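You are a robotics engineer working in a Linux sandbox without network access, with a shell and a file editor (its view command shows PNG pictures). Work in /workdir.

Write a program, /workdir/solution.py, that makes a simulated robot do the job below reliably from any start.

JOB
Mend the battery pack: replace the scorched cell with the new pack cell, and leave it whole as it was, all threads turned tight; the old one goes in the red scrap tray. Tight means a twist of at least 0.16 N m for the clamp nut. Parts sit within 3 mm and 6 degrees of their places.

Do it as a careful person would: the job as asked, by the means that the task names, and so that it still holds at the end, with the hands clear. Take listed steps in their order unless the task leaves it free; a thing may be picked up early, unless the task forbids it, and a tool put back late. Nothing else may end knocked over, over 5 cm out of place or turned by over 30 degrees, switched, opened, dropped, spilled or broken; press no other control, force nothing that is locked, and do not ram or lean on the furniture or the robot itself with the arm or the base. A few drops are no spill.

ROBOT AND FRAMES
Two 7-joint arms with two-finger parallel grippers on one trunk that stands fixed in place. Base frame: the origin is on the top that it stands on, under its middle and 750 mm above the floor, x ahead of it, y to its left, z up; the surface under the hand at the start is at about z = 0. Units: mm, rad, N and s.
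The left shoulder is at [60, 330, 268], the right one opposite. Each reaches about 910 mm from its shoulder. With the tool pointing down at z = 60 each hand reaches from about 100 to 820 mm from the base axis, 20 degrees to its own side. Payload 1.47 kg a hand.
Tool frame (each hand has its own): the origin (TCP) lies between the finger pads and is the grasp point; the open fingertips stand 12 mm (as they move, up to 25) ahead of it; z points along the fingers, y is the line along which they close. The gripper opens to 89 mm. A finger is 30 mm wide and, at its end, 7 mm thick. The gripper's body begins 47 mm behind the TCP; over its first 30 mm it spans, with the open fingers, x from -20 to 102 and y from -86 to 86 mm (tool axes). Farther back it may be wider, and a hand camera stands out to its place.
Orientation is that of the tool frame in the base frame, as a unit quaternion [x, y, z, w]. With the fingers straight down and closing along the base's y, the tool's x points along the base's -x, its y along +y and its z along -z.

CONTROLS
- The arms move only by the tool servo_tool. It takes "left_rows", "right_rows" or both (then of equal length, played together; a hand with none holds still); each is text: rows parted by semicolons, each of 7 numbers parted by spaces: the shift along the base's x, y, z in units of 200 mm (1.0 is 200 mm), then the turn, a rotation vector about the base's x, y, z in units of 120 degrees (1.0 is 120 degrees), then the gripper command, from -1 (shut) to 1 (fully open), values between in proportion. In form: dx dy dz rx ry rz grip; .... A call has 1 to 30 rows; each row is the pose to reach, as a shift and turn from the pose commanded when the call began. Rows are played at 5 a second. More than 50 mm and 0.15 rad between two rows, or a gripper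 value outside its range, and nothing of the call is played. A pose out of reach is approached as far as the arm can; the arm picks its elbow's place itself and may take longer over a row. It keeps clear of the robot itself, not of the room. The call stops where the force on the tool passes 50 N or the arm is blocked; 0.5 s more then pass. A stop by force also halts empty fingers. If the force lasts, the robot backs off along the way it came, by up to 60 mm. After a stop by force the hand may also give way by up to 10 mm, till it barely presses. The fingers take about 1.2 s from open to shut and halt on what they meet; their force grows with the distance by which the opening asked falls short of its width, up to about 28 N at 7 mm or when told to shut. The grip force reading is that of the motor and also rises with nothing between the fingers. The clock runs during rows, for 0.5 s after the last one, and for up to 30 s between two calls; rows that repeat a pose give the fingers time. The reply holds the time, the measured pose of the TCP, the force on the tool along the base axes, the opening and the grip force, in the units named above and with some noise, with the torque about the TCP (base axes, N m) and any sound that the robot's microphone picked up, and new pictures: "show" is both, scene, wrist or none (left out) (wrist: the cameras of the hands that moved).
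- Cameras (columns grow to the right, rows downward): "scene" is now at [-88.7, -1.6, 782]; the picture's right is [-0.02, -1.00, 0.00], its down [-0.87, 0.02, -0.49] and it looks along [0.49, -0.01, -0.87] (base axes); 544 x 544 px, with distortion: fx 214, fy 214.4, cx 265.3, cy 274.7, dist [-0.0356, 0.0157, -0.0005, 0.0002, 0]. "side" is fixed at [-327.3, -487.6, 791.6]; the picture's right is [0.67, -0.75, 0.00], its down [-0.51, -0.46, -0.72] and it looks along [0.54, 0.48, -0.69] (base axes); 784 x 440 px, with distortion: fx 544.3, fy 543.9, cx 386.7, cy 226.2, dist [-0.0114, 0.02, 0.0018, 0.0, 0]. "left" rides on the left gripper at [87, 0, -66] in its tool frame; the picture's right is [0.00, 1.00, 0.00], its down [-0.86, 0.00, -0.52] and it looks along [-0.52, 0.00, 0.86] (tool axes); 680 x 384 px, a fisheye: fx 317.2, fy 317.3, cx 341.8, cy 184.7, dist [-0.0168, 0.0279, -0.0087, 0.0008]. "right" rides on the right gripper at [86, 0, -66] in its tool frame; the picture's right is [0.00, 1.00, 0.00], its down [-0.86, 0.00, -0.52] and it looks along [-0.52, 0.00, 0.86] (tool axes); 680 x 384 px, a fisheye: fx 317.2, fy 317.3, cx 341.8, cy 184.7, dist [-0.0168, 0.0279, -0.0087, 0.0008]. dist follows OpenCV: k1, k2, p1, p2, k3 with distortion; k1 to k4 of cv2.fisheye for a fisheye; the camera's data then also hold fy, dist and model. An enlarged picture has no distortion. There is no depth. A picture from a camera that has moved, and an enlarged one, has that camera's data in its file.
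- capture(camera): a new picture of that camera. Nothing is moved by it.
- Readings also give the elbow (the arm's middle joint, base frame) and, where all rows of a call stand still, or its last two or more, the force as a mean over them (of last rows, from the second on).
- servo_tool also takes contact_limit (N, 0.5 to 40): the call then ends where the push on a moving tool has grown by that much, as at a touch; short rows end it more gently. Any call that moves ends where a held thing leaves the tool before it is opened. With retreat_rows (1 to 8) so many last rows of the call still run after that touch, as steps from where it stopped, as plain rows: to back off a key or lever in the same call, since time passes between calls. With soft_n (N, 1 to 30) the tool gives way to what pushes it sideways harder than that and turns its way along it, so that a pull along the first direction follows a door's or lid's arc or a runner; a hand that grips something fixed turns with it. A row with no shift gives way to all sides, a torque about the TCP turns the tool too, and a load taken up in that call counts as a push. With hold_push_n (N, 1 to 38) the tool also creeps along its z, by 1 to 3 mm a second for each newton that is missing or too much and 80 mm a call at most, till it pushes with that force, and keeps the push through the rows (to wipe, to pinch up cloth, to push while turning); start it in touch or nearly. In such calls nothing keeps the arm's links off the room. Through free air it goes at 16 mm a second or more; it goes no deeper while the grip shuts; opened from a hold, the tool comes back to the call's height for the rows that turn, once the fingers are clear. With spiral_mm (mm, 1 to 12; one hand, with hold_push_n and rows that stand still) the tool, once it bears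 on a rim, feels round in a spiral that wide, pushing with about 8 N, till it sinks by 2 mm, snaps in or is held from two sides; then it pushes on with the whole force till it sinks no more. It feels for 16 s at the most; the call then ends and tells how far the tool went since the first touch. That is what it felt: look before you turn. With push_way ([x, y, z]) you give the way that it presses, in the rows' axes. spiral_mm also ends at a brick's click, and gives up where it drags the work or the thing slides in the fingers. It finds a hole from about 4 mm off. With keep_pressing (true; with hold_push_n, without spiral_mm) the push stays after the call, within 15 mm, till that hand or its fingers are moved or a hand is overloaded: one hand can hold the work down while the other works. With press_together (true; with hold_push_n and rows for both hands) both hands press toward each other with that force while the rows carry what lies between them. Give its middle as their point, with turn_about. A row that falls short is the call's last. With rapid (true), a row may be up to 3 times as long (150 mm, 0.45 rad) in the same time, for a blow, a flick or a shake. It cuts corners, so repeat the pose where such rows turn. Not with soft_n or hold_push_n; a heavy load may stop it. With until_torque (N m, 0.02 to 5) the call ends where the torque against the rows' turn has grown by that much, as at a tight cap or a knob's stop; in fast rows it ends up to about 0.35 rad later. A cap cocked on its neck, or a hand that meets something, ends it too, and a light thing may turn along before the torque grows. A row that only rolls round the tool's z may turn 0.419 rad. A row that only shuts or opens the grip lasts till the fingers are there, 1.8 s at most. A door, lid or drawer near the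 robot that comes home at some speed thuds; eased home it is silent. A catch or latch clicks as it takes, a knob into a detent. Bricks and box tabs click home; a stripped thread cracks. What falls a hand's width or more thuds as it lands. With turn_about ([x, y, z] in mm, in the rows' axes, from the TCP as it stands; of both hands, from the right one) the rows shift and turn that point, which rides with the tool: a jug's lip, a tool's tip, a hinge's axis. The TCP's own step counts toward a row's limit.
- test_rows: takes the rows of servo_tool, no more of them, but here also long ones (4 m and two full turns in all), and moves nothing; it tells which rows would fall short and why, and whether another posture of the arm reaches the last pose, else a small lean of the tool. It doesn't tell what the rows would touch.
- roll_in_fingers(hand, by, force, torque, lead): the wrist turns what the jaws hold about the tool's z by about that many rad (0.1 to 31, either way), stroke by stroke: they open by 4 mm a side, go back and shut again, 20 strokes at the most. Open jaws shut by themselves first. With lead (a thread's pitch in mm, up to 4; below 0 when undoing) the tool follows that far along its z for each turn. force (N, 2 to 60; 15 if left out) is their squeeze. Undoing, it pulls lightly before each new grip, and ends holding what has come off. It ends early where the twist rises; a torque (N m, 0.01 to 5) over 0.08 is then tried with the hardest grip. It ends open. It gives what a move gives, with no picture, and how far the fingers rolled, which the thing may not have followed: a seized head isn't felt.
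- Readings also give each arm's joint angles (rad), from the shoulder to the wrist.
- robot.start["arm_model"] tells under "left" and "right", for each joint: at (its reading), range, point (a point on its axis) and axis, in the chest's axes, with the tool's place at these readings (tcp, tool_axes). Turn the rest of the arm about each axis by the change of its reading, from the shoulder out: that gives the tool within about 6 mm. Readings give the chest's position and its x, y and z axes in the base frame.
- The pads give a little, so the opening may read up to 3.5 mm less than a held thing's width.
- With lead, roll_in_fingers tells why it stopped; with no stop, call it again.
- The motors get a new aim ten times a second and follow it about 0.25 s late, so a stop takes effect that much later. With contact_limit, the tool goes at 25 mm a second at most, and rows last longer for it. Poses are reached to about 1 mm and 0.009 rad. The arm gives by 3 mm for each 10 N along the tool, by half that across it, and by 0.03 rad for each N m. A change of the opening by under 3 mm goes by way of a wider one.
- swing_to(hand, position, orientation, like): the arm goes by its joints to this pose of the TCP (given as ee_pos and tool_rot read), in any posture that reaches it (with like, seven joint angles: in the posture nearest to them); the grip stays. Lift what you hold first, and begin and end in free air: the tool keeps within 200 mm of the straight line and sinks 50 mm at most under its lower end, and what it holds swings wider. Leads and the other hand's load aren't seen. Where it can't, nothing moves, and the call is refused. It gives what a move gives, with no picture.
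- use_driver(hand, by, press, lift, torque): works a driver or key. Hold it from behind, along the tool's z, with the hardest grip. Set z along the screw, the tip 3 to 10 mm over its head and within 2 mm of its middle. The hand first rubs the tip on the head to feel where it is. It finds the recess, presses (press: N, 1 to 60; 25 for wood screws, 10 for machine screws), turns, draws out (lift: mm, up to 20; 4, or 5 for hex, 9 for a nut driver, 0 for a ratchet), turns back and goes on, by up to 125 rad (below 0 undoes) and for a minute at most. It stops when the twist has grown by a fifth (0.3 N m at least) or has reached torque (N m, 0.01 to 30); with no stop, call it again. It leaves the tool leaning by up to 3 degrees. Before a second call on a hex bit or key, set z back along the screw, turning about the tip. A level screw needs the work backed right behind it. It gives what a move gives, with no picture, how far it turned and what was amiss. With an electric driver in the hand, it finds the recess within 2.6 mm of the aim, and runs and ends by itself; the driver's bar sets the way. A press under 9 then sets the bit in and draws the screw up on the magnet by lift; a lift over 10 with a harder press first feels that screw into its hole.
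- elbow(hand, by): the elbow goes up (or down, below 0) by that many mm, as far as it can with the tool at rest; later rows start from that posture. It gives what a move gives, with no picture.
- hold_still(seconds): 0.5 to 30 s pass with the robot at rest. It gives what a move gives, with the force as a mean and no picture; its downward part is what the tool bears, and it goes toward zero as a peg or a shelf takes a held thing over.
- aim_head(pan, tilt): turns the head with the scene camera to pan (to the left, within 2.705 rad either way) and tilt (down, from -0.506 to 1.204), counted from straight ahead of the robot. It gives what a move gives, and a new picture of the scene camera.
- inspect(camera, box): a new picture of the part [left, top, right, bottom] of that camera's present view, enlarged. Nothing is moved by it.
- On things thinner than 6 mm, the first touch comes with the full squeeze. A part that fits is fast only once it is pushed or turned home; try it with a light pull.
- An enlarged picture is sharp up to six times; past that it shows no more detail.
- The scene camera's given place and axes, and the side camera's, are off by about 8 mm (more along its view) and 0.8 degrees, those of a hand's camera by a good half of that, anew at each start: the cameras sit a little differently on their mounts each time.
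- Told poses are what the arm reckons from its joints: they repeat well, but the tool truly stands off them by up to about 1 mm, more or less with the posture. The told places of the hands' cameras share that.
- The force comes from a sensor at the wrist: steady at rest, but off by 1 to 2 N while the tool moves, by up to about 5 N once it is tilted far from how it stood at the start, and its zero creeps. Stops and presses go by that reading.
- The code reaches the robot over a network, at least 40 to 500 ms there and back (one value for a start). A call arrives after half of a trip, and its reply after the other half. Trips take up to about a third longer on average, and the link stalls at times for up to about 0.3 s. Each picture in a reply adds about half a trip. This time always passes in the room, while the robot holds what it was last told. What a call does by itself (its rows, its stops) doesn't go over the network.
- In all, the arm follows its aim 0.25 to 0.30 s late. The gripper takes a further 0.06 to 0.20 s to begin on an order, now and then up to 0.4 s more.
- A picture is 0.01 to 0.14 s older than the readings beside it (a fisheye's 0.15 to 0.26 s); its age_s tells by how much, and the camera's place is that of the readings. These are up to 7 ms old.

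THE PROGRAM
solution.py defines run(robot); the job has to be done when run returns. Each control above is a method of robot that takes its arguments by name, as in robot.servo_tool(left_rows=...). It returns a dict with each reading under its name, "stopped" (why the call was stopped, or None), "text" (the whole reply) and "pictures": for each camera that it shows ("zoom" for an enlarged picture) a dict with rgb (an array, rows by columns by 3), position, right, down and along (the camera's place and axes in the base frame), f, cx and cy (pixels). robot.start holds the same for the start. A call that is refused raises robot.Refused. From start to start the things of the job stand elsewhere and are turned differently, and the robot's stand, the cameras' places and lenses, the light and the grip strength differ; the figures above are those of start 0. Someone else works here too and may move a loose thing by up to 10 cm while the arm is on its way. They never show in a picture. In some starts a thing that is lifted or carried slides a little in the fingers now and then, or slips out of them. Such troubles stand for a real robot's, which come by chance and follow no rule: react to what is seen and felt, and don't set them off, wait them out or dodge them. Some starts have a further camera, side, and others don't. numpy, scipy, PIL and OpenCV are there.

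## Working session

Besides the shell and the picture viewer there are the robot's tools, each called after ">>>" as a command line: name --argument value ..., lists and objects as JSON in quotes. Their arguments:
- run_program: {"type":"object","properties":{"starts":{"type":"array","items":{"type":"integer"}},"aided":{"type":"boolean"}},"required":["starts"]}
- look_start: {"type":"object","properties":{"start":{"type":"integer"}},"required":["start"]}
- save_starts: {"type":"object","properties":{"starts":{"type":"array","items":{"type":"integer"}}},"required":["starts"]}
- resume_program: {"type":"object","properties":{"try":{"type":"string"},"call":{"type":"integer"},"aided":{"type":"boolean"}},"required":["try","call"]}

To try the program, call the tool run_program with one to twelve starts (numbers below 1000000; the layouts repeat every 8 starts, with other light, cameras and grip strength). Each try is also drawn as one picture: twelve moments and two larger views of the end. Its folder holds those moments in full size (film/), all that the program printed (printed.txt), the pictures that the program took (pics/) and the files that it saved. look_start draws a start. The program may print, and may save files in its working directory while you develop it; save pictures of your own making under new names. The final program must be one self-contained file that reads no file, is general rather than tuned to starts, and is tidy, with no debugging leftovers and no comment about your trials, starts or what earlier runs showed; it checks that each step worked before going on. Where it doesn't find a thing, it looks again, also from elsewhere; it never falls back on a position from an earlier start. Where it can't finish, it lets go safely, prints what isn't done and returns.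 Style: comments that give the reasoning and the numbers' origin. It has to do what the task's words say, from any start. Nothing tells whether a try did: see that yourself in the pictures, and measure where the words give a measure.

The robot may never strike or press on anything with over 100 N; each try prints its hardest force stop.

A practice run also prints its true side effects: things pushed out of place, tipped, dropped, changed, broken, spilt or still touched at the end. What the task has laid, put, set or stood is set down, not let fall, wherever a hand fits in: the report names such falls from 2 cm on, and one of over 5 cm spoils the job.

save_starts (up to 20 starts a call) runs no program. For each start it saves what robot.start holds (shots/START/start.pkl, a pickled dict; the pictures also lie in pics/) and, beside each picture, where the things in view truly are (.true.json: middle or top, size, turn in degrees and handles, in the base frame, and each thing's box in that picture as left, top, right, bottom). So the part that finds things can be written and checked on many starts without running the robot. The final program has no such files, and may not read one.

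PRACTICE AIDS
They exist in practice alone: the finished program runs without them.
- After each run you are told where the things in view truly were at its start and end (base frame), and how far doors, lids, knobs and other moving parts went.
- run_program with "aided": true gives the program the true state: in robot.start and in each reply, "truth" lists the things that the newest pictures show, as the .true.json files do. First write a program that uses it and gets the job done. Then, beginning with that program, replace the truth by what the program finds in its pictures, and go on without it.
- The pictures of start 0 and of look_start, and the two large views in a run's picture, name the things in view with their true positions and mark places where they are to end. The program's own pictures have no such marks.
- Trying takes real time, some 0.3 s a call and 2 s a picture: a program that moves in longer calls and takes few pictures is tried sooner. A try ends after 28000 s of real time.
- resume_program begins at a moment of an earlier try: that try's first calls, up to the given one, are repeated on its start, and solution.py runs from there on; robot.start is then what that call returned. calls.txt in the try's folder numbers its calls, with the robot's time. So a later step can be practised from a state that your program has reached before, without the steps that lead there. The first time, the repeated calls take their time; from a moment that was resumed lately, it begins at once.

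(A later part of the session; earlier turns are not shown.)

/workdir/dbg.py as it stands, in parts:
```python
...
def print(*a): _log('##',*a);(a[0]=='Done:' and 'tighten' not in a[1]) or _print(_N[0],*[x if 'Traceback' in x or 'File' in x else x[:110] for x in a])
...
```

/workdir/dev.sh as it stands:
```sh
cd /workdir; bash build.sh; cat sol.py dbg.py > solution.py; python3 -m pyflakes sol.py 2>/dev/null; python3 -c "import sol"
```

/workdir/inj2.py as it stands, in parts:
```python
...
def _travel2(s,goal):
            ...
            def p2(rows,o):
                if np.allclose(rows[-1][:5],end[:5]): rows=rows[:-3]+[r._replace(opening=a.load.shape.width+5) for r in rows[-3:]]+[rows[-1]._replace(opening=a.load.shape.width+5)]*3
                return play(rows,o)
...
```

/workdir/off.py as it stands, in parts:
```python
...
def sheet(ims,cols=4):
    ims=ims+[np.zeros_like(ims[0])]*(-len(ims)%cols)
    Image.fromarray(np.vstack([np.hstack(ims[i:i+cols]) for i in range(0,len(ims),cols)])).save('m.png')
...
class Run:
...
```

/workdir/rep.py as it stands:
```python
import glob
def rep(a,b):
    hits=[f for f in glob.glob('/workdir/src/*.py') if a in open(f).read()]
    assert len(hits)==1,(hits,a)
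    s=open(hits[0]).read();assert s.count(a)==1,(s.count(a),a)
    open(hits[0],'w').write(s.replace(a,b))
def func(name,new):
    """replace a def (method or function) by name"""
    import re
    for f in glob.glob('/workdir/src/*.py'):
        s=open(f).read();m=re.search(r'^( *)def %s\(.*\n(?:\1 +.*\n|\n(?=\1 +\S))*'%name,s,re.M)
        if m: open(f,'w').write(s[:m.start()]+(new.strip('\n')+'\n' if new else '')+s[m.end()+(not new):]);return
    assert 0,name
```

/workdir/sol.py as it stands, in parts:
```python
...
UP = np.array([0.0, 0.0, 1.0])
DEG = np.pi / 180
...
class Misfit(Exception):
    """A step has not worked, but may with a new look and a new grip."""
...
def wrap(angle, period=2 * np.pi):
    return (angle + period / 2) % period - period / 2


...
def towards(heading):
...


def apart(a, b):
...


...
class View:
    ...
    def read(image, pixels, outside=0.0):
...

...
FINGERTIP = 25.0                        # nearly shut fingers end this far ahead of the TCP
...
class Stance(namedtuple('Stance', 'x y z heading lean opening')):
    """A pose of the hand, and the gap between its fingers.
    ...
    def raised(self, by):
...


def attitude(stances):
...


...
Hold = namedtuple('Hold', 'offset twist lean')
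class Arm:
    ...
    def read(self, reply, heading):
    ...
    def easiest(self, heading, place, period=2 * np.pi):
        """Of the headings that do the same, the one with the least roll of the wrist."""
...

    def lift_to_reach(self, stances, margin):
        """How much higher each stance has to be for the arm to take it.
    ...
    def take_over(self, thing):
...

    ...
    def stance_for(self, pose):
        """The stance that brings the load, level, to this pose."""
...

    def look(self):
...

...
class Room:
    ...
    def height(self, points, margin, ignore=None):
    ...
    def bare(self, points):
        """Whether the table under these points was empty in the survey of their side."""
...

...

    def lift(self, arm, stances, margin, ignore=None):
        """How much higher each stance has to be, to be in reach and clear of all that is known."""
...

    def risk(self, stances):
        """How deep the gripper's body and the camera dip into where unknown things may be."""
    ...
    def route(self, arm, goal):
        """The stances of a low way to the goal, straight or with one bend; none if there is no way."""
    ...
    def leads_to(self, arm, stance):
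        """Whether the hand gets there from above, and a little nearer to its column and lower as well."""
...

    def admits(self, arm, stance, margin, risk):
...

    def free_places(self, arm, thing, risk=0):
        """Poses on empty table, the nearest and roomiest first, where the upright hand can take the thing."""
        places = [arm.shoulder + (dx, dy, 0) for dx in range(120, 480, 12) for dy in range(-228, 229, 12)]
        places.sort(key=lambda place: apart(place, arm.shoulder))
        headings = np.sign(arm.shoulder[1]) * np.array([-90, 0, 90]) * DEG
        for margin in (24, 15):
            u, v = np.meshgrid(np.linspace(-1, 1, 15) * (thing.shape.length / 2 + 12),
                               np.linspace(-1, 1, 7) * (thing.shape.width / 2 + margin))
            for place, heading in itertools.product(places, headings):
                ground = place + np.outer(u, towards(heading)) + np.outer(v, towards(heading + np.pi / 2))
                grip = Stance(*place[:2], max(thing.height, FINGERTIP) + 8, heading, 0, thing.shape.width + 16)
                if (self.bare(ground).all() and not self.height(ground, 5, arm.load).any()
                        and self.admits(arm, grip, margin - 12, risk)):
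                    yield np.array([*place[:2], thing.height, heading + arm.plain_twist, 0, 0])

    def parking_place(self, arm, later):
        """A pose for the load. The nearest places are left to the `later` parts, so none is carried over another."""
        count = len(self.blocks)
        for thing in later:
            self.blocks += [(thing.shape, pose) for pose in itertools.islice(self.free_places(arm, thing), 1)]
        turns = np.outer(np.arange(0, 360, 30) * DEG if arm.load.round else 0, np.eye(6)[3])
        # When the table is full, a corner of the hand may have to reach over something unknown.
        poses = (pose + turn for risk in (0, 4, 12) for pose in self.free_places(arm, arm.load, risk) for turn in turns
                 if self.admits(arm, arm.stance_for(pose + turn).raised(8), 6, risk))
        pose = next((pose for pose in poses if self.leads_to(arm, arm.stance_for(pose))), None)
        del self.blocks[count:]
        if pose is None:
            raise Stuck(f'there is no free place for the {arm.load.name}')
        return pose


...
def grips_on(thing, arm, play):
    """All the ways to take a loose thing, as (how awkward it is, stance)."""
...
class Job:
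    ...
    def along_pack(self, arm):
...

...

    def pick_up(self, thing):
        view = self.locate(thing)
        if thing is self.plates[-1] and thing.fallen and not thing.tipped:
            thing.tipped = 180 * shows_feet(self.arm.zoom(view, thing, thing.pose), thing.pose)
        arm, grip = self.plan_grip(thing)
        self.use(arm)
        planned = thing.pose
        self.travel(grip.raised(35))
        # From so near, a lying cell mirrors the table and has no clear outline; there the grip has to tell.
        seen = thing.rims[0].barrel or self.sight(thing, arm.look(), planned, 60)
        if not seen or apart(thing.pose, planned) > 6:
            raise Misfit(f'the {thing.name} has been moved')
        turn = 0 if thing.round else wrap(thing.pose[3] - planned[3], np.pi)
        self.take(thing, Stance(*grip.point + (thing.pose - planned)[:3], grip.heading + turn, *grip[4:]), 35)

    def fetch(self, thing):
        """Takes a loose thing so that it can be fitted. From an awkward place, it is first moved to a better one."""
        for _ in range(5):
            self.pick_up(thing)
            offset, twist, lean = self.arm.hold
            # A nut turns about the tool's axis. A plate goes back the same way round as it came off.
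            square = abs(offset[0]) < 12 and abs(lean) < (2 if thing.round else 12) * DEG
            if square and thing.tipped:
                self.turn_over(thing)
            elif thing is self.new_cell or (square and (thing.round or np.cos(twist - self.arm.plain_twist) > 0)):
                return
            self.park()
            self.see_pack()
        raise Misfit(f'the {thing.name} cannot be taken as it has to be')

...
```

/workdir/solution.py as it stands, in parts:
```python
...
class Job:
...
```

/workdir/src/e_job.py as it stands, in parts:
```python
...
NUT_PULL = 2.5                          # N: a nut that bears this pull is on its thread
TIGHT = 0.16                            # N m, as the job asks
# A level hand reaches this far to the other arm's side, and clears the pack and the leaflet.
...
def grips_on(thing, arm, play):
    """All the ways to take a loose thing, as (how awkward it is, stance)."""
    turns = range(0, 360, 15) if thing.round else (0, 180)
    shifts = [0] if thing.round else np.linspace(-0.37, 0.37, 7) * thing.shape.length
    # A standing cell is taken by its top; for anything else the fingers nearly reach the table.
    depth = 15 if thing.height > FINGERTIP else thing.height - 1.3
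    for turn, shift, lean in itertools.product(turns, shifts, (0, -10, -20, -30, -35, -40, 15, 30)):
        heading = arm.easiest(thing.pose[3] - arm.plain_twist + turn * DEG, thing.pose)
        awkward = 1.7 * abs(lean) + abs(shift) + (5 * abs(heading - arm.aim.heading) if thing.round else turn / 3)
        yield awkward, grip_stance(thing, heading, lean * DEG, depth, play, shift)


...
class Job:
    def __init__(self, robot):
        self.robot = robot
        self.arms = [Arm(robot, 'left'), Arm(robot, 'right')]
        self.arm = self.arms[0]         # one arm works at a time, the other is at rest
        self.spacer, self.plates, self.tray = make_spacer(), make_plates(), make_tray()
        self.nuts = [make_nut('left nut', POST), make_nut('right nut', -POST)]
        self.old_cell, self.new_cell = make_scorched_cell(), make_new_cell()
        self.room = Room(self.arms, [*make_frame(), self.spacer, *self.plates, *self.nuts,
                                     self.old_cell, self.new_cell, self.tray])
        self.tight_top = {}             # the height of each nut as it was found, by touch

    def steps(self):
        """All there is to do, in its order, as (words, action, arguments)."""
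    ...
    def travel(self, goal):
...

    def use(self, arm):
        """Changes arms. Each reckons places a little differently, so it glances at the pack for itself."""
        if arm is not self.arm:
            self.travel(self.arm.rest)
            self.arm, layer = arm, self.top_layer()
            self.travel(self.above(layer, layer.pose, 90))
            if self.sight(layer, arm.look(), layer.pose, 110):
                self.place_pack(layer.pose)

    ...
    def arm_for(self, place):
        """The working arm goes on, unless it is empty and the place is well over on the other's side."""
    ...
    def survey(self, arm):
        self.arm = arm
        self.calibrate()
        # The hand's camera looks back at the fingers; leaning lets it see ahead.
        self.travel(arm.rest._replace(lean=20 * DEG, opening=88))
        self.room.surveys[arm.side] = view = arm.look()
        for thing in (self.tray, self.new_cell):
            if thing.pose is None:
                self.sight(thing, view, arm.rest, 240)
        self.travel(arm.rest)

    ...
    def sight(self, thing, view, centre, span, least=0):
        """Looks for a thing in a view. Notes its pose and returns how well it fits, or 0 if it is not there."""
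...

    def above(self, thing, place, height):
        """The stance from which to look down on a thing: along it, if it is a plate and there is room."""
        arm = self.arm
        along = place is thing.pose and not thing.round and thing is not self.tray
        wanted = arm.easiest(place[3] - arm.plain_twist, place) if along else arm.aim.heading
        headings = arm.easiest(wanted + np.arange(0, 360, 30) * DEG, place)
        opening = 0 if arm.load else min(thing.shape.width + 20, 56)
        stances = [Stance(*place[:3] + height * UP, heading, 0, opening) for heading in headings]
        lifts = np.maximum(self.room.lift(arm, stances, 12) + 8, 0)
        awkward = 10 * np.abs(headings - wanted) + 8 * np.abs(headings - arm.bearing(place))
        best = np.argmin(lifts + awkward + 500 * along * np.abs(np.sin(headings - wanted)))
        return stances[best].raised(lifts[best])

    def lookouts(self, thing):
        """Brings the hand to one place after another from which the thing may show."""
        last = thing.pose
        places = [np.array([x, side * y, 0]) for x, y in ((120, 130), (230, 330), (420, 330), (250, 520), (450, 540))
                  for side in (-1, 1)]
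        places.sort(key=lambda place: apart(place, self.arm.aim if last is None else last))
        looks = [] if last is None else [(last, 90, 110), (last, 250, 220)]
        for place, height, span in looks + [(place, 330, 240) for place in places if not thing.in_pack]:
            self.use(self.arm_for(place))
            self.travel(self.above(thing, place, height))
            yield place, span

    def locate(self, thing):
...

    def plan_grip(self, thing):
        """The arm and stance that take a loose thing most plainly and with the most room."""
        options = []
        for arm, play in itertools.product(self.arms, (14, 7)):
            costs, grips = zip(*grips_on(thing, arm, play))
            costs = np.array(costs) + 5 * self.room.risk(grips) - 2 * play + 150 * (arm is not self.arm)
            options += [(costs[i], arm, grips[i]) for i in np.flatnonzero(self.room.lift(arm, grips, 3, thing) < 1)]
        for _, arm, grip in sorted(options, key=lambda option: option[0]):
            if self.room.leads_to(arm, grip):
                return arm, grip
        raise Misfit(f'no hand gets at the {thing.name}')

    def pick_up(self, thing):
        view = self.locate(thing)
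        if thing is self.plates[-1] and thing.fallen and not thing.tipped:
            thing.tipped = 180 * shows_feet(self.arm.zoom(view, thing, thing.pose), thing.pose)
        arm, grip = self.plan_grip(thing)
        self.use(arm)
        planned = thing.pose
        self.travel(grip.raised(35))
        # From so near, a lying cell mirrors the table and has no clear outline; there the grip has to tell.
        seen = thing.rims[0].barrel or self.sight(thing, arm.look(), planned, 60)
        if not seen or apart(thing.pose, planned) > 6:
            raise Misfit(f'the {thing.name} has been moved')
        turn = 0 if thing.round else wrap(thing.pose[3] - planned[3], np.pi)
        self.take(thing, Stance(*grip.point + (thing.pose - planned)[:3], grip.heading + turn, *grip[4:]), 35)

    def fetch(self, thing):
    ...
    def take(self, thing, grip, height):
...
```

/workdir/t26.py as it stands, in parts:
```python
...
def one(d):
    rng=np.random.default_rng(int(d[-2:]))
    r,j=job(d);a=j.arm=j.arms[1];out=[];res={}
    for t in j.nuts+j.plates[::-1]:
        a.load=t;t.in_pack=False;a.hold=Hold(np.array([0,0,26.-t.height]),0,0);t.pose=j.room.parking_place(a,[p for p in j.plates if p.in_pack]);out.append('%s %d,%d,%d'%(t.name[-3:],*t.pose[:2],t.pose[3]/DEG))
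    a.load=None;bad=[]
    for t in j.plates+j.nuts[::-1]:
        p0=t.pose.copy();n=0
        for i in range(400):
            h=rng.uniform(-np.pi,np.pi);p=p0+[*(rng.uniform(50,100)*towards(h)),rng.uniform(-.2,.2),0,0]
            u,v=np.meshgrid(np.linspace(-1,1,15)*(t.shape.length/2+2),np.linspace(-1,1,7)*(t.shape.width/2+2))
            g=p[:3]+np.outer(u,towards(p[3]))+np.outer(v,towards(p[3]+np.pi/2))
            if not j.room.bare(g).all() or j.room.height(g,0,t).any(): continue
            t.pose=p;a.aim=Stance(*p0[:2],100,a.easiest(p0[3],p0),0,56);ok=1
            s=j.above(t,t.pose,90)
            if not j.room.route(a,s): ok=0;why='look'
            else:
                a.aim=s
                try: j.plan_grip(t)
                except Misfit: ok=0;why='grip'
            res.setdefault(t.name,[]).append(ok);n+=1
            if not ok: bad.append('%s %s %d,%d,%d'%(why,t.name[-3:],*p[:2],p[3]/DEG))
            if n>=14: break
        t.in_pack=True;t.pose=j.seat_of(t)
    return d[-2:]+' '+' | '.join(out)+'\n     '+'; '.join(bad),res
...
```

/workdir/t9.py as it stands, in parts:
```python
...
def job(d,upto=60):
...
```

```bash
cd /workdir && cat > t27.py <<'E'
from t9 import *
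def why(j,t,margin=3):
    for a in j.arms:
      for play in (7,):
        costs,grips=zip(*grips_on(t,a,play));G=np.array(grips,float)
        body=a.body(G);ov=j.room.height(body,margin,t)-body[...,2];re=a.lift_to_reach(G,margin);L=np.maximum(ov.max(1),re)
        for i in np.argsort(L)[:4]: print(a.side,G[i,:3],G[i,3:5]/DEG,'lift %.0f reach %.0f'%(L[i],re[i]),'box',ov[i].argmax()//18,body[i,ov[i].argmax()])
if __name__=='__main__':
  ims=[]
  for s,n,k,v in ((76,148,3,146),(74,436,0,431),(71,186,3,184),(72,148,3,147),(70,282,0,290)):
    r,j=job(f'runs/047_start{s}',n);t=j.plates[k];j.arm=j.arms[1];print(s,t.pose,j.room.drawing+[-26,-110],j.tray.pose)
    if s in(76,74): why(j,t);why(j,t,0)
    ims.append(np.array(Image.open(r.file[v]).convert('RGB')))
  r=Run('runs/047_start71');ims.append(np.array(Image.open(r.file[156]).convert('RGB')))
  sheet(ims,2)
E
python3 t27.py
```

```text
76 [ 202.5  -217.7    10.      6.07   -0.      0.  ] [ 218.1 -196.2] [ 183.5  -309.5    26.      1.45    0.      0.  ]
left [ 136.96 -203.41   30.09] [-192.3  -40. ] lift 5 reach -inf box 0 [ 156.96 -241.04   20.58]
left [ 139.43 -203.95   30.38] [-192.3  -35. ] lift 7 reach -inf box 0 [ 158.52 -241.37   18.51]
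left [ 148.27 -205.88   28.52] [-12.3 -10. ] lift 8 reach -inf box 1 [ 153.57 -244.39   18.04]
left [ 148.27 -205.88   29.33] [-192.3   15. ] lift 8 reach -inf box 1 [ 152.63 -244.18   17.72]
right [ 154.63 -207.26   30.45] [167.7  30. ] lift 14 reach -inf box 6 [ 305.71 -183.91  167.5 ]
right [ 154.63 -207.26   30.45] [-12.3 -30. ] lift 14 reach -inf box 6 [ 305.71 -183.91  167.5 ]
right [ 185.85 -214.07   29.92] [-12.3 -20. ] lift 32 reach 2 box 5 [ 276.46 -177.53   90.99]
right [ 202.5  -217.7    29.33] [167.7  15. ] lift 48 reach 24 box 5 [ 287.62 -179.97   97.2 ]
left [ 149.7  -206.19   29.92] [-12.3 -20. ] lift -1 reach -inf box 0 [ 160.12 -184.41    1.3 ]
left [ 148.27 -205.88   29.33] [-192.3   15. ] lift -1 reach -inf box 0 [ 151.1  -230.55    1.3 ]
left [ 136.96 -203.41   30.09] [-192.3  -40. ] lift -1 reach -inf box 0 [ 136.43 -227.35    1.3 ]
left [ 139.43 -203.95   30.38] [-192.3  -35. ] lift -1 reach -inf box 0 [ 136.43 -227.35    1.3 ]
right [ 154.63 -207.26   30.45] [167.7  30. ] lift 11 reach -inf box 7 [ 354.56 -194.56  254.1 ]
right [ 154.63 -207.26   30.45] [-12.3 -30. ] lift 11 reach -inf box 7 [ 354.56 -194.56  254.1 ]
right [ 185.85 -214.07   29.92] [-12.3 -20. ] lift 26 reach -inf box 5 [ 276.46 -177.53   90.99]
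right [ 202.5  -217.7    29.33] [167.7  15. ] lift 42 reach 9 box 5 [ 287.62 -179.97   97.2 ]
74 [ 228.9  -250.6    22.4     0.63    0.1     0.  ] [ 220.6 -195. ] [ 210.8 -329.7   26.     1.3    0.     0. ]
left [ 243.34 -240.     43.07] [-143.7  -10. ] lift -16 reach -inf box 0 [ 244.99 -259.87   15.85]
left [ 256.6  -230.25   42.62] [-143.7  -20. ] lift -14 reach -inf box 0 [ 259.53 -243.61   14.  ]
left [ 257.77 -229.39   41.22] [-143.7  -10. ] lift -9 reach -inf box 2 [ 245.13 -193.39   64.51]
left [ 243.34 -240.     40.85] [-143.7    0. ] lift -7 reach -inf box 1 [ 246.34 -269.43   32.85]
right [ 190.84 -278.56   52.4 ] [-143.7   30. ] lift 3 reach -inf box 0 [ 198.64 -288.34   23.25]
right [ 214.46 -261.2    47.58] [-143.7   15. ] lift 6 reach -inf box 0 [ 228.33 -266.53   19.55]
right [ 205.28 -267.95   50.55] [-143.7   30. ] lift 18 reach -inf box 6 [ 320.23 -183.51  187.6 ]
right [ 186.77 -281.55   51.88] [ 36.3 -20. ] lift 37 reach 17 box 4 [ 274.76 -189.62   77.55]
left [ 243.34 -240.     43.07] [-143.7  -10. ] lift -16 reach -inf box 0 [ 244.99 -259.87   15.85]
left [ 243.34 -240.     40.85] [-143.7    0. ] lift -16 reach -inf box 0 [ 265.49 -244.82   15.85]
left [ 256.6  -230.25   42.62] [-143.7  -20. ] lift -14 reach -inf box 0 [ 259.53 -243.61   14.  ]
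left [ 257.77 -229.39   41.22] [-143.7  -10. ] lift -14 reach -inf box 0 [ 259.43 -249.27   14.  ]
right [ 190.84 -278.56   52.4 ] [-143.7   30. ] lift 3 reach -inf box 0 [ 198.64 -288.34   23.25]
right [ 214.46 -261.2    47.58] [-143.7   15. ] lift 6 reach -inf box 0 [ 230.99 -270.16   19.55]
right [ 205.28 -267.95   50.55] [-143.7   30. ] lift 12 reach -inf box 6 [ 320.23 -183.51  187.6 ]
right [ 186.77 -281.55   51.88] [ 36.3 -20. ] lift 31 reach 8 box 4 [ 274.76 -189.62   77.55]
71 [ 196.   -230.     10.      5.46   -0.      0.  ] [ 218.8 -195. ] [ 223.5  -370.     26.      1.32    0.      0.  ]
72 [ 429.1  -430.6    18.1     5.08    0.      0.  ] [ 223.5 -211.5] [ 200.1  -355.8    26.      1.84    0.      0.  ]
70 [130.6   41.6   81.     1.47   0.     0.  ] [ 223.2 -197.8] [ 200.4  -298.1    26.      1.12    0.      0.  ]
```

View /workdir/m.png

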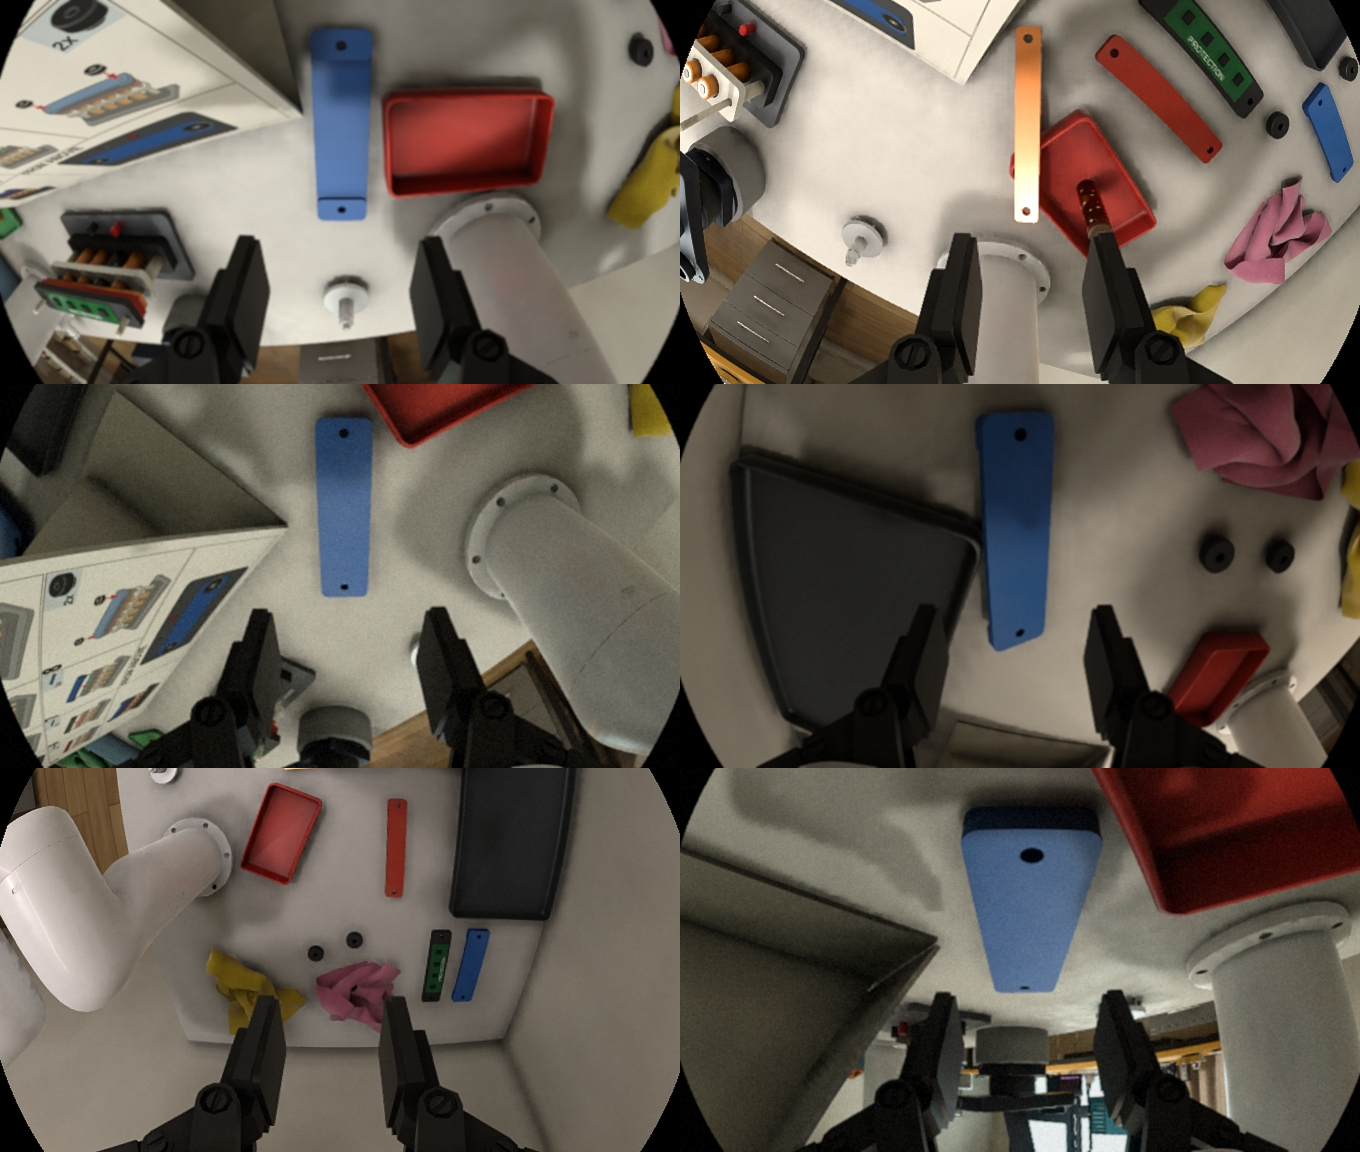

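```bash
cd /workdir && python3 - <<'E'
from rep import *
func('plan_grip','''
    def plan_grip(self, thing):
        """The arm and stance that take a loose thing most plainly and with the most room."""
        options = []
        for arm, (play, margin, extra) in itertools.product(self.arms, ((14, 3, 0), (7, 3, 14), (6, 0, 250))):
            costs, grips = zip(*grips_on(thing, arm, play))
            costs = np.array(costs) + 5 * self.room.risk(grips) + extra + 150 * (arm is not self.arm)
            for failed in self.failed_grips:
                costs += 80 * (np.abs(np.subtract(grips, failed))[:, :4] < (25, 25, 25, 0.3)).all(1)
            clear = self.room.lift(arm, grips, margin, thing) < 1
            options += [(costs[i], arm, grips[i]) for i in np.flatnonzero(clear)]
        for _, arm, grip in sorted(options, key=lambda option: option[0]):
            if arm is not self.arm and apart(self.arm.aim, self.arm.rest) > 10:
                self.travel(self.arm.rest)
            if self.room.leads_to(arm, grip):
                return arm, grip
        raise Misfit(f'no hand gets at the {thing.name}')
''')
rep('''        # From so near, a lying cell mirrors the table and has no clear outline; there the grip has to tell.
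        seen = thing.rims[0].barrel or self.sight(thing, arm.look(), planned, 60)
        if not seen or apart(thing.pose, planned) > 6:
            raise Misfit(f'the {thing.name} has been moved')
        turn = 0 if thing.round else wrap(thing.pose[3] - planned[3], np.pi)
        self.take(thing, Stance(*grip.point + (thing.pose - planned)[:3], grip.heading + turn, *grip[4:]), 35)
''','''        # From so near, a lying cell or a plate seen aslant has no clear outline; there the grip has to tell.
        if thing.round or not (grip.lean or thing.rims[0].barrel):
            if not self.sight(thing, arm.look(), planned, 60) or apart(thing.pose, planned) > 6:
                raise Misfit(f'the {thing.name} has been moved')
        turn = 0 if thing.round else wrap(thing.pose[3] - planned[3], np.pi)
        self.failed_grips.append(grip)
        self.take(thing, Stance(*grip.point + (thing.pose - planned)[:3], grip.heading + turn, *grip[4:]), 35)
        self.failed_grips.clear()
''')
rep('''as it was found, by touch
''','''as it was found, by touch
        self.failed_grips = []          # tried in vain on the thing at hand
''')
rep('''    depth = 15 if thing.height > FINGERTIP else thing.height - 1.3
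''','''    lowest = min(thing.height + thing.shape.width / 2 * abs(np.sin(thing.pose[5])), thing.pose[2])
    depth = 15 if thing.height > FINGERTIP else lowest - 1.3
''')
rep('''        stances = [Stance(*place[:3] + height * UP, heading, 0, opening) for heading in headings]
''','''        stances = [Stance(*place[:3] + height * UP, heading, lean, opening) for heading in headings]
''')
rep('def above(self, thing, place, height):','def above(self, thing, place, height=90, lean=0):')
rep('''        looks = [] if last is None else [(last, 90, 110), (last, 250, 220)]
        for place, height, span in looks + [(place, 330, 240) for place in places if not thing.in_pack]:
            self.use(self.arm_for(place))
            self.travel(self.above(thing, place, height))
            yield place, span
''','''        looks = [] if last is None else [(last, 90, 0, 110), (last, 250, WIDE_LEAN, 220)]
        looks += [(place, 330, WIDE_LEAN, 240) for place in places if not thing.in_pack]
        for place, height, lean, span in looks:
            self.use(self.arm_for(place))
            stance = self.above(thing, place, height, lean)
            if self.room.route(self.arm, stance):
                self.travel(stance)
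                yield place, span
''')
rep('''        # The hand's camera looks back at the fingers; leaning lets it see ahead.
        self.travel(arm.rest._replace(lean=20 * DEG, opening=88))''','''        self.travel(arm.rest._replace(lean=WIDE_LEAN, opening=88))''')
rep('''TIGHT = 0.16 ''','''WIDE_LEAN = 20 * DEG                    # the hand's camera looks back at the fingers; leaning lets it see ahead too
TIGHT = 0.16 ''')
import re
s=open('src/e_job.py').read();s=s.replace('.pose, 90)','.pose)');open('src/e_job.py','w').write(s)
func('free_places','''
    def free_places(self, arm, thing, risk=0, anywhere=False):
        """Poses on empty table, the nearest and roomiest first, where the upright hand can take the thing."""
        # First choice is the table ahead of the arm, with the things square to it.
        grid = np.mgrid[24:480:24, -528:529:24, :1] if anywhere else np.mgrid[120:480:12, -228:229:12, :1]
        places = arm.shoulder + grid.reshape(3, -1).T
        places = places[self.bare(places) & (self.height(places, 20, arm.load) == 0)]
        places = sorted(places, key=lambda place: apart(place, arm.shoulder))
        headings = np.sign(arm.shoulder[1]) * np.arange(-90, 91, 30 if anywhere else 90) * DEG
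        for margin in (24, 15):
            u, v = np.meshgrid(np.linspace(-1, 1, 15) * (thing.shape.length / 2 + 12),
                               np.linspace(-1, 1, 7) * (thing.shape.width / 2 + margin))
            for place, heading in itertools.product(places, headings):
                ground = place + np.outer(u, towards(heading)) + np.outer(v, towards(heading + np.pi / 2))
                grip = Stance(*place[:2], max(thing.height, FINGERTIP) + 8, heading, 0, thing.shape.width + 16)
                if (self.bare(ground).all() and not self.height(ground, 5, arm.load).any()
                        and self.admits(arm, grip, margin - 12, risk)):
                    yield np.array([*place[:2], thing.height, heading + arm.plain_twist, 0, 0])
''')
E
grep -n "above(" src/e_job.py
```

```text
110:            self.travel(self.above(layer, layer.pose))
291:    def above(self, thing, place, height=90, lean=0):
314:            stance = self.above(thing, place, height, lean)
326:                stance, aim = self.above(thing, thing.pose), self.arm.aim
330:                self.travel(self.above(thing, thing.pose))
```

```bash
cd /workdir && python3 - <<'E'
from rep import *
rep('''        headings = np.sign(arm.shoulder[1]) * np.arange(-90, 91, 30 if anywhere else 90) * DEG
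''','''        headings = np.sign(arm.shoulder[1]) * DEG * np.array(range(0, 360, 30) if anywhere else (-90, 0, 90))
''')
rep('''                grip = Stance(*place[:2], max(thing.height, FINGERTIP) + 8, heading, 0, thing.shape.width + 16)
''','''                grip = Stance(*place[:2], FINGERTIP + 8, arm.easiest(heading, place), 0, thing.shape.width + 16)
''')
rep('''        # When the table is full, a corner of the hand may have to reach over something unknown.
        poses = (pose + turn for risk in (0, 4, 12) for pose in self.free_places(arm, arm.load, risk) for turn in turns
''','''        # When the table is full, a corner of the hand may have to reach over something unknown.
        poses = (pose + turn for risk, anywhere in ((0, False), (4, False), (4, True), (15, True))
                 for pose in self.free_places(arm, arm.load, risk, anywhere) for turn in turns
''')
E
bash dev.sh
cat > t28.py <<'E'
from t9 import *
from multiprocessing import Pool
def take(j,t):
    a,g=j.plan_grip(t);j.arm=a;a.aim=a.stance=g;a.turn=attitude(g);a.take_over(t);a.aim=a.stance=g.raised(35)._replace(opening=0);return a,g
def one(d):
    rng=np.random.default_rng(int(d[-2:]))
    r,j=job(d);a=j.arm=j.arms[1];out=[];res=[];j.travel=lambda s:setattr(j.arm,'aim',s)
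    for t in j.nuts+j.plates[::-1]:
        a=j.arm=j.arms[1];a.aim=Stance(*t.pose[:2],156,j.along_pack(a),0,0)
        a.load=t;t.in_pack=False;a.hold=Hold(np.array([0,0,26.-t.height]),0,0);later=[p for p in j.plates if p.in_pack];p0=j.room.parking_place(a,later)
        way=np.array(j.room.route(a,a.stance_for(p0).raised(35)));a.load=None;n=0
        while t in j.plates and n<3:
            f=rng.uniform(0.3,2);k=int(f);s=way[k]+(f-k)*(way[k+1]-way[k]);p=np.array([*s[:2]+rng.normal(0,35,2),t.height,s[3]+rng.normal(0,.4),0,0])
            u,v=np.meshgrid(np.linspace(-1,1,15)*(t.shape.length/2),np.linspace(-1,1,7)*(t.shape.width/2))
            g=p[:3]+np.outer(u,towards(p[3]))+np.outer(v,towards(p[3]+np.pi/2))
            if j.room.height(g,0,t).any(): continue
            t.pose=p;n+=1;j.arm=j.arms[1];j.arm.aim=j.above(t,p);j.arms[0].aim=j.arms[0].rest;t0=time.time();txt='%s %d,%d,%d'%(t.name[-3:],*p[:2],p[3]/DEG);why='ok'
            try:
                b,g=take(j,t);txt+=' %s lean %d off %d'%(b.side[0],g.lean/DEG,apart(g,p));q=j.room.parking_place(b,later);txt+=' -> %d,%d,%d'%(*q[:2],q[3]/DEG)
            except Misfit: why='GRIP'
            except Stuck: why='PARK'
            for b in j.arms: b.load=None
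            res.append(why)
            if why!='ok' or 'lean 0 off 0' not in txt: out.append('%s %s %s %.0fs'%(d[-2:],why,txt,time.time()-t0))
        t.pose=p0
    return out,res
if __name__=='__main__':
    tot=[]
    with Pool(2) as P:
        for s,res in P.map(one,sorted(glob.glob('runs/046_*'))): print('\n'.join(s));tot+=res
    print({k:tot.count(k) for k in set(tot)})
E
time python3 t28.py
```

```text
70 ok ard 130,-149,15 r lean -20 off 16 -> 432,-546,-90 1s
70 ok ard 139,-119,3 r lean -10 off 18 -> 444,-534,-90 1s
70 ok ard 393,-512,-106 r lean 14 off 0 -> 432,-534,-90 1s
70 ok pad 290,-288,87 r lean 29 off 6 -> 360,-330,90 1s
70 ok pad 381,-280,80 r lean 0 off 36 -> 360,-330,90 1s
70 ok pad 302,-290,72 r lean -10 off 36 -> 360,-330,90 1s
70 ok bar 270,-295,72 r lean -40 off 65 -> 408,-378,90 2s
70 ok bar 266,-379,106 r lean 14 off 0 -> 300,-366,90 0s
71 ok ard 94,-166,20 r lean -20 off 19 -> 432,-546,-90 1s
71 ok ard 384,-537,-74 r lean 0 off 18 -> 432,-522,-90 1s
71 ok pad 335,-304,81 r lean 0 off 18 -> 372,-330,90 0s
71 GRIP bar 197,-104,92 0s
71 ok bar 150,-147,73 r lean -10 off 0 -> 312,-378,90 0s
71 ok bar 165,-157,90 r lean -10 off 0 -> 312,-378,90 0s
72 ok lid 220,-260,-4 l lean -10 off 55 -> 132,762,180 2s
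72 ok pad 197,-251,-19 r lean -29 off 29 -> 360,-330,-90 0s
72 ok pad 283,-346,-75 r lean -10 off 0 -> 360,-330,-90 0s
72 ok bar 276,-368,91 r lean 14 off 0 -> 300,-366,90 0s
72 ok bar 286,-327,81 r lean 29 off 6 -> 300,-366,90 0s
72 ok bar 271,-294,117 r lean 14 off 0 -> 300,-366,90 0s
73 ok lid 266,-246,-2 l lean -10 off 37 -> 180,762,180 2s
73 ok lid 419,-348,-52 r lean 14 off 0 -> 504,-534,-90 1s
73 ok ard 341,-474,-74 r lean 14 off 18 -> 432,-558,-90 1s
73 ok pad 279,-341,82 r lean -20 off 16 -> 360,-330,90 1s
73 ok pad 193,-184,89 l lean 0 off 36 -> 156,762,180 2s
73 ok bar 197,-58,82 l lean -20 off 55 -> 156,762,180 1s
73 ok bar 284,-292,113 r lean 14 off 0 -> 300,-366,90 0s
73 ok bar 297,-296,98 r lean 0 off 18 -> 300,-366,90 0s
74 ok lid 346,-454,-104 r lean 14 off 0 -> 468,-546,0 1s
74 ok lid 180,-226,-11 l lean 0 off 18 -> 84,762,180 2s
74 ok ard 341,-301,89 r lean 0 off 18 -> 372,-330,90 1s
74 ok ard 280,-307,75 r lean 0 off 54 -> 372,-330,90 1s
74 ok ard 177,-180,74 r lean -20 off 34 -> 372,-330,90 1s
74 ok pad 171,-165,106 r lean 0 off 54 -> 312,-330,-90 1s
74 ok pad 175,-233,66 l lean 0 off 36 -> 132,738,180 2s
74 ok pad 318,-300,68 r lean 0 off 18 -> 312,-330,90 0s
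74 ok bar 176,-169,86 r lean -10 off 0 -> 264,-462,0 0s
74 ok bar 297,-528,-49 r lean 14 off 0 -> 312,-486,0 1s
74 ok bar 137,-137,75 r lean -10 off 0 -> 264,-462,0 0s
75 ok lid 380,-510,-101 r lean 14 off 0 -> 444,-558,-90 1s
75 ok lid 334,-449,-66 r lean 14 off 0 -> 444,-558,-90 1s
75 ok ard 306,-284,-36 r lean -10 off 18 -> 372,-330,-90 0s
75 ok ard 243,-282,-43 r lean -10 off 54 -> 372,-330,-90 1s
75 GRIP pad 180,-160,88 0s
75 ok pad 141,-179,46 r lean -20 off 16 -> 324,-450,0 0s
75 ok bar 234,-275,-30 r lean -10 off 36 -> 312,-330,-90 0s
75 ok bar 193,-208,-63 r lean 14 off 54 -> 300,-342,90 1s
76 ok lid 125,-140,33 r lean -10 off 0 -> 504,-534,-90 1s
76 ok ard 346,-438,-78 r lean 14 off 0 -> 444,-534,-90 1s
76 ok ard 136,-194,-28 r lean -35 off 27 -> 396,-498,-59 3s
76 ok pad 259,-324,85 r lean 29 off 24 -> 360,-330,90 1s
76 ok pad 383,-280,119 r lean 0 off 36 -> 360,-330,90 1s
76 ok bar 278,-344,93 r lean 14 off 0 -> 300,-366,90 0s
76 ok bar 292,-330,93 r lean 0 off 18 -> 300,-366,90 0s
76 GRIP bar 204,-11,88 0s
77 ok ard 375,-464,14 r lean 14 off 0 -> 444,-534,-90 1s
77 ok pad 322,-272,96 r lean 0 off 36 -> 348,-330,90 0s
77 ok pad 127,-138,98 r lean 0 off 36 -> 348,-330,-90 0s
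77 ok pad 181,-155,99 r lean -10 off 0 -> 348,-330,90 0s
{'GRIP': 3, 'ok': 93}
real	0m54.859s
user	1m46.328s
sys	0m0.152s
```

```bash
cd /workdir && python3 - <<'E'
from rep import *
rep('''        grid = np.mgrid[24:480:24, -528:529:24, :1] if anywhere else np.mgrid[120:480:12, -228:229:12, :1]
        places = arm.shoulder + grid.reshape(3, -1).T
        places = places[self.bare(places) & (self.height(places, 20, arm.load) == 0)]
        places = sorted(places, key=lambda place: apart(place, arm.shoulder))
        headings = np.sign(arm.shoulder[1]) * DEG * np.array(range(0, 360, 30) if anywhere else (-90, 0, 90))
''','''        side = np.sign(arm.shoulder[1])
        grid = np.mgrid[80:540:20, -560:561:20, :1] if anywhere else np.mgrid[180:540:12, 102:561:12, :1]
        places = grid.reshape(3, -1).T * [1, side, 1]
        places = places[self.bare(places) & (self.height(places, 20, arm.load) == 0)]
        places = sorted(places, key=lambda place: apart(place, arm.shoulder))
        headings = side * DEG * np.array(range(0, 360, 30) if anywhere else (-90, 0, 90))
''')
rep('def plan_grip(self, thing):','def plan_grip(self, thing, fuss):')
rep('''most plainly and with the most room."""''','''most plainly (which counts `fuss` times) and with most room."""''')
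rep('costs = np.array(costs) + 5 *','costs = fuss * np.array(costs) + 5 *')
rep('def pick_up(self, thing):','def pick_up(self, thing, fuss=1):')
rep('self.plan_grip(thing)','self.plan_grip(thing, fuss)')
rep('''        for _ in range(5):
            self.pick_up(thing)''','''        for fuss in range(1, 6):
            self.pick_up(thing, fuss)''')
E
bash dev.sh; sed -i 's/j.plan_grip(t)/j.plan_grip(t,1)/' t28.py t26.py; sed -i "s/if why!='ok' or 'lean 0 off 0' not in txt/if why!='ok' or ' l lean' in txt/; s/n<3/n<6/" t28.py; time python3 t28.py; python3 t26.py | grep -v "^[0-9]\|^ *$"
```

```text
71 ok ard 155,-205,-17 l lean 0 off 0 -> 120,-180,180 2s
71 GRIP bar 206,-101,91 0s
72 ok lid 220,-260,-4 l lean -10 off 55 -> 100,-160,180 2s
72 ok pad 152,-209,-16 l lean 0 off 0 -> 384,330,90 1s
73 ok lid 266,-246,-2 l lean -10 off 37 -> 80,-180,180 2s
73 ok bar 231,-219,-7 l lean 0 off 36 -> 80,-180,180 2s
74 ok lid 180,-226,-11 l lean 0 off 18 -> 80,-180,180 2s
74 GRIP bar 260,-344,71 0s
75 ok ard 173,-118,84 l lean -10 off 18 -> 80,-180,180 3s
75 GRIP pad 180,-160,88 0s
75 GRIP pad 182,-131,92 0s
75 ok bar 189,-228,-15 l lean 0 off 18 -> 312,282,180 1s

77 ok ard 228,-213,4 l lean 0 off 36 -> 80,-180,180 2s
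77 ok bar 171,-247,63 l lean 14 off 18 -> 80,-180,180 1s
{'GRIP': 4, 'ok': 188}
real	1m24.879s
user	2m44.511s
sys	0m0.149s
multiprocessing.pool.RemoteTraceback: 
"""
Traceback (most recent call last):
  File "/workdir/t26.py", line 21, in one
    try: j.plan_grip(t,1)
         ~~~~~~~~~~~^^^^^
  File "/workdir/sol.py", line 1200, in plan_grip
    self.travel(self.arm.rest)
    ~~~~~~~~~~~^^^^^^^^^^^^^^^
  File "/workdir/sol.py", line 933, in travel
    self.arm.move(*way, pause=1)
    ~~~~~~~~~~~~~^^^^^^^^^^^^^^^
  File "/workdir/sol.py", line 595, in move
    stopped, miss = self.play(rows[first:first + 30], options)
                    ~~~~~~~~~^^^^^^^^^^^^^^^^^^^^^^^^^^^^^^^^^
  File "/workdir/sol.py", line 617, in play
    reply = self.robot.servo_tool(**self.as_rows(rows), **options)
            ^^^^^^^^^^^^^^^^^^^^^
AttributeError: type object 'R' has no attribute 'servo_tool'
"""

The above exception was the direct cause of the following exception:

Traceback (most recent call last):
  File "/workdir/t26.py", line 31, in <module>
    for s,res in P.map(one,sorted(glob.glob('runs/046_*'))):
                 ~~~~~^^^^^^^^^^^^^^^^^^^^^^^^^^^^^^^^^^^^^
AttributeError: type object 'R' has no attribute 'servo_tool'
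```

```bash
cd /workdir && python3 - <<'E'
from rep import *
rep('((0, False), (4, False), (4, True), (15, True))','((0, False), (0, True), (4, False), (12, True))')
E
bash dev.sh; sed -i "s/out=\[\];res={}/out=[];res={};j.travel=lambda s:setattr(j.arm,'aim',s)/" t26.py; time python3 t28.py; python3 t26.py | grep -v "^[0-9]\|^ *$"; python3 t22.py
```

```text
71 ok ard 155,-205,-17 l lean 0 off 0 -> 120,-200,180 3s
71 GRIP bar 206,-101,91 0s
72 ok lid 220,-260,-4 l lean -10 off 55 -> 80,-180,180 2s
72 ok pad 152,-209,-16 l lean 0 off 0 -> 80,-180,180 1s
73 ok lid 266,-246,-2 l lean -10 off 37 -> 120,-200,510 3s
73 ok bar 231,-219,-7 l lean 0 off 36 -> 120,-200,510 1s
74 ok lid 180,-226,-11 l lean 0 off 18 -> 120,-180,180 2s
74 GRIP bar 260,-344,71 0s
75 ok ard 173,-118,84 l lean -10 off 18 -> 80,-180,180 2s
75 GRIP pad 180,-160,88 0s
75 GRIP pad 182,-131,92 0s
75 ok bar 189,-228,-15 l lean 0 off 18 -> 100,-160,180 1s

77 ok ard 228,-213,4 l lean 0 off 36 -> 120,-180,180 2s
77 ok bar 171,-247,63 l lean 14 off 18 -> 120,-180,360 1s
{'GRIP': 4, 'ok': 188}
     grip bar 346,-304,88
     look lid 575,-564,-80
     grip pad 408,-340,86
     grip bar 403,-308,-88; grip bar 406,-310,-91; grip bar 404,-326,-87
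     look lid 583,-554,-85
{'bus bar': np.float64(0.96), 'pressure pad': np.float64(0.99), 'protection board': np.float64(1.0), 'lid': np.float64(0.98), 'right nut': np.float64(1.0), 'left nut': np.float64(1.0)}
48 nut 240,-498,90 | nut 300,-474,90 | lid 504,-534,-90 | ard 432,-546,-90 | pad 360,-330,90 | bar 300,-366,90 4s
49 nut 288,-414,90 | nut 264,-462,90 | lid 504,-534,-90 | ard 432,-546,-90 | pad 360,-330,90 | bar 300,-294,-90 4s
50 nut 228,-510,90 | nut 288,-486,90 | lid 504,-534,-90 | ard 432,-546,-90 | pad 360,-330,90 | bar 300,-378,90 4s
51 nut 384,-438,90 | nut 504,-474,-90 | lid 432,-546,-90 | ard 372,-330,-90 | pad 312,-330,-90 | bar 264,-462,0 3s
52 nut 288,-414,90 | nut 264,-462,90 | lid 504,-534,-90 | ard 432,-546,-90 | pad 360,-330,90 | bar 300,-294,-90 5s
53 nut 228,-510,90 | nut 276,-498,90 | lid 396,-330,-90 | ard 492,-534,-90 | pad 432,-546,-90 | bar 336,-330,90 6s
54 nut 288,-414,90 | nut 264,-462,90 | lid 504,-534,-90 | ard 432,-546,-90 | pad 360,-330,90 | bar 300,-294,-90 4s
55 nut 240,-498,90 | nut 288,-426,0 | lid 504,-534,-90 | ard 432,-546,-90 | pad 372,-330,90 | bar 312,-294,-90 4s
62 nut 288,-414,90 | nut 264,-462,90 | lid 504,-534,-90 | ard 432,-546,-90 | pad 360,-330,90 | bar 300,-294,-90 4s
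63 nut 240,-498,90 | nut 288,-438,0 | lid 504,-546,-90 | ard 432,-546,-90 | pad 372,-330,90 | bar 312,-294,-90 4s
64 nut 228,-510,90 | nut 288,-474,90 | lid 504,-534,-90 | ard 432,-546,-90 | pad 360,-330,90 | bar 300,-366,90 4s
65 nut 288,-414,90 | nut 264,-462,90 | lid 504,-546,-90 | ard 432,-546,-90 | pad 360,-330,90 | bar 300,-294,-90 4s
66 nut 384,-438,90 | nut 504,-474,-90 | lid 432,-546,-90 | ard 372,-330,90 | pad 312,-330,90 | bar 264,-462,0 3s
67 nut 384,-438,90 | nut 504,-474,-90 | lid 432,-546,-90 | ard 372,-330,-90 | pad 312,-330,-90 | bar 264,-462,0 3s
68 nut 288,-414,90 | nut 264,-462,90 | lid 504,-534,-90 | ard 432,-546,-90 | pad 360,-330,90 | bar 300,-294,-90 5s
69 nut 228,-510,90 | nut 288,-258,-90 | lid 504,-534,-90 | ard 432,-546,-90 | pad 348,-330,90 | bar 276,-450,0 4s
real	1m25.729s
user	2m46.463s
sys	0m0.145s
```

```bash
cd /workdir && sed -i 's/+\[rows\[-1\]._replace(opening=a.load.shape.width+5)\]\*3/+[rows[-1]._replace(opening=a.load.shape.width+5)]*min(3,30-len(rows))/' inj.py inj2.py && cat > mkinj.sh <<'E'
cd /workdir; bash dev.sh; cat inj2.py plans.py >> solution.py; cat >> solution.py <<'F'
_steps=Job.steps
Job.steps=lambda s:_steps(s)[:-3]
F
E
bash mkinj.sh
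```

```text
(no output)
```

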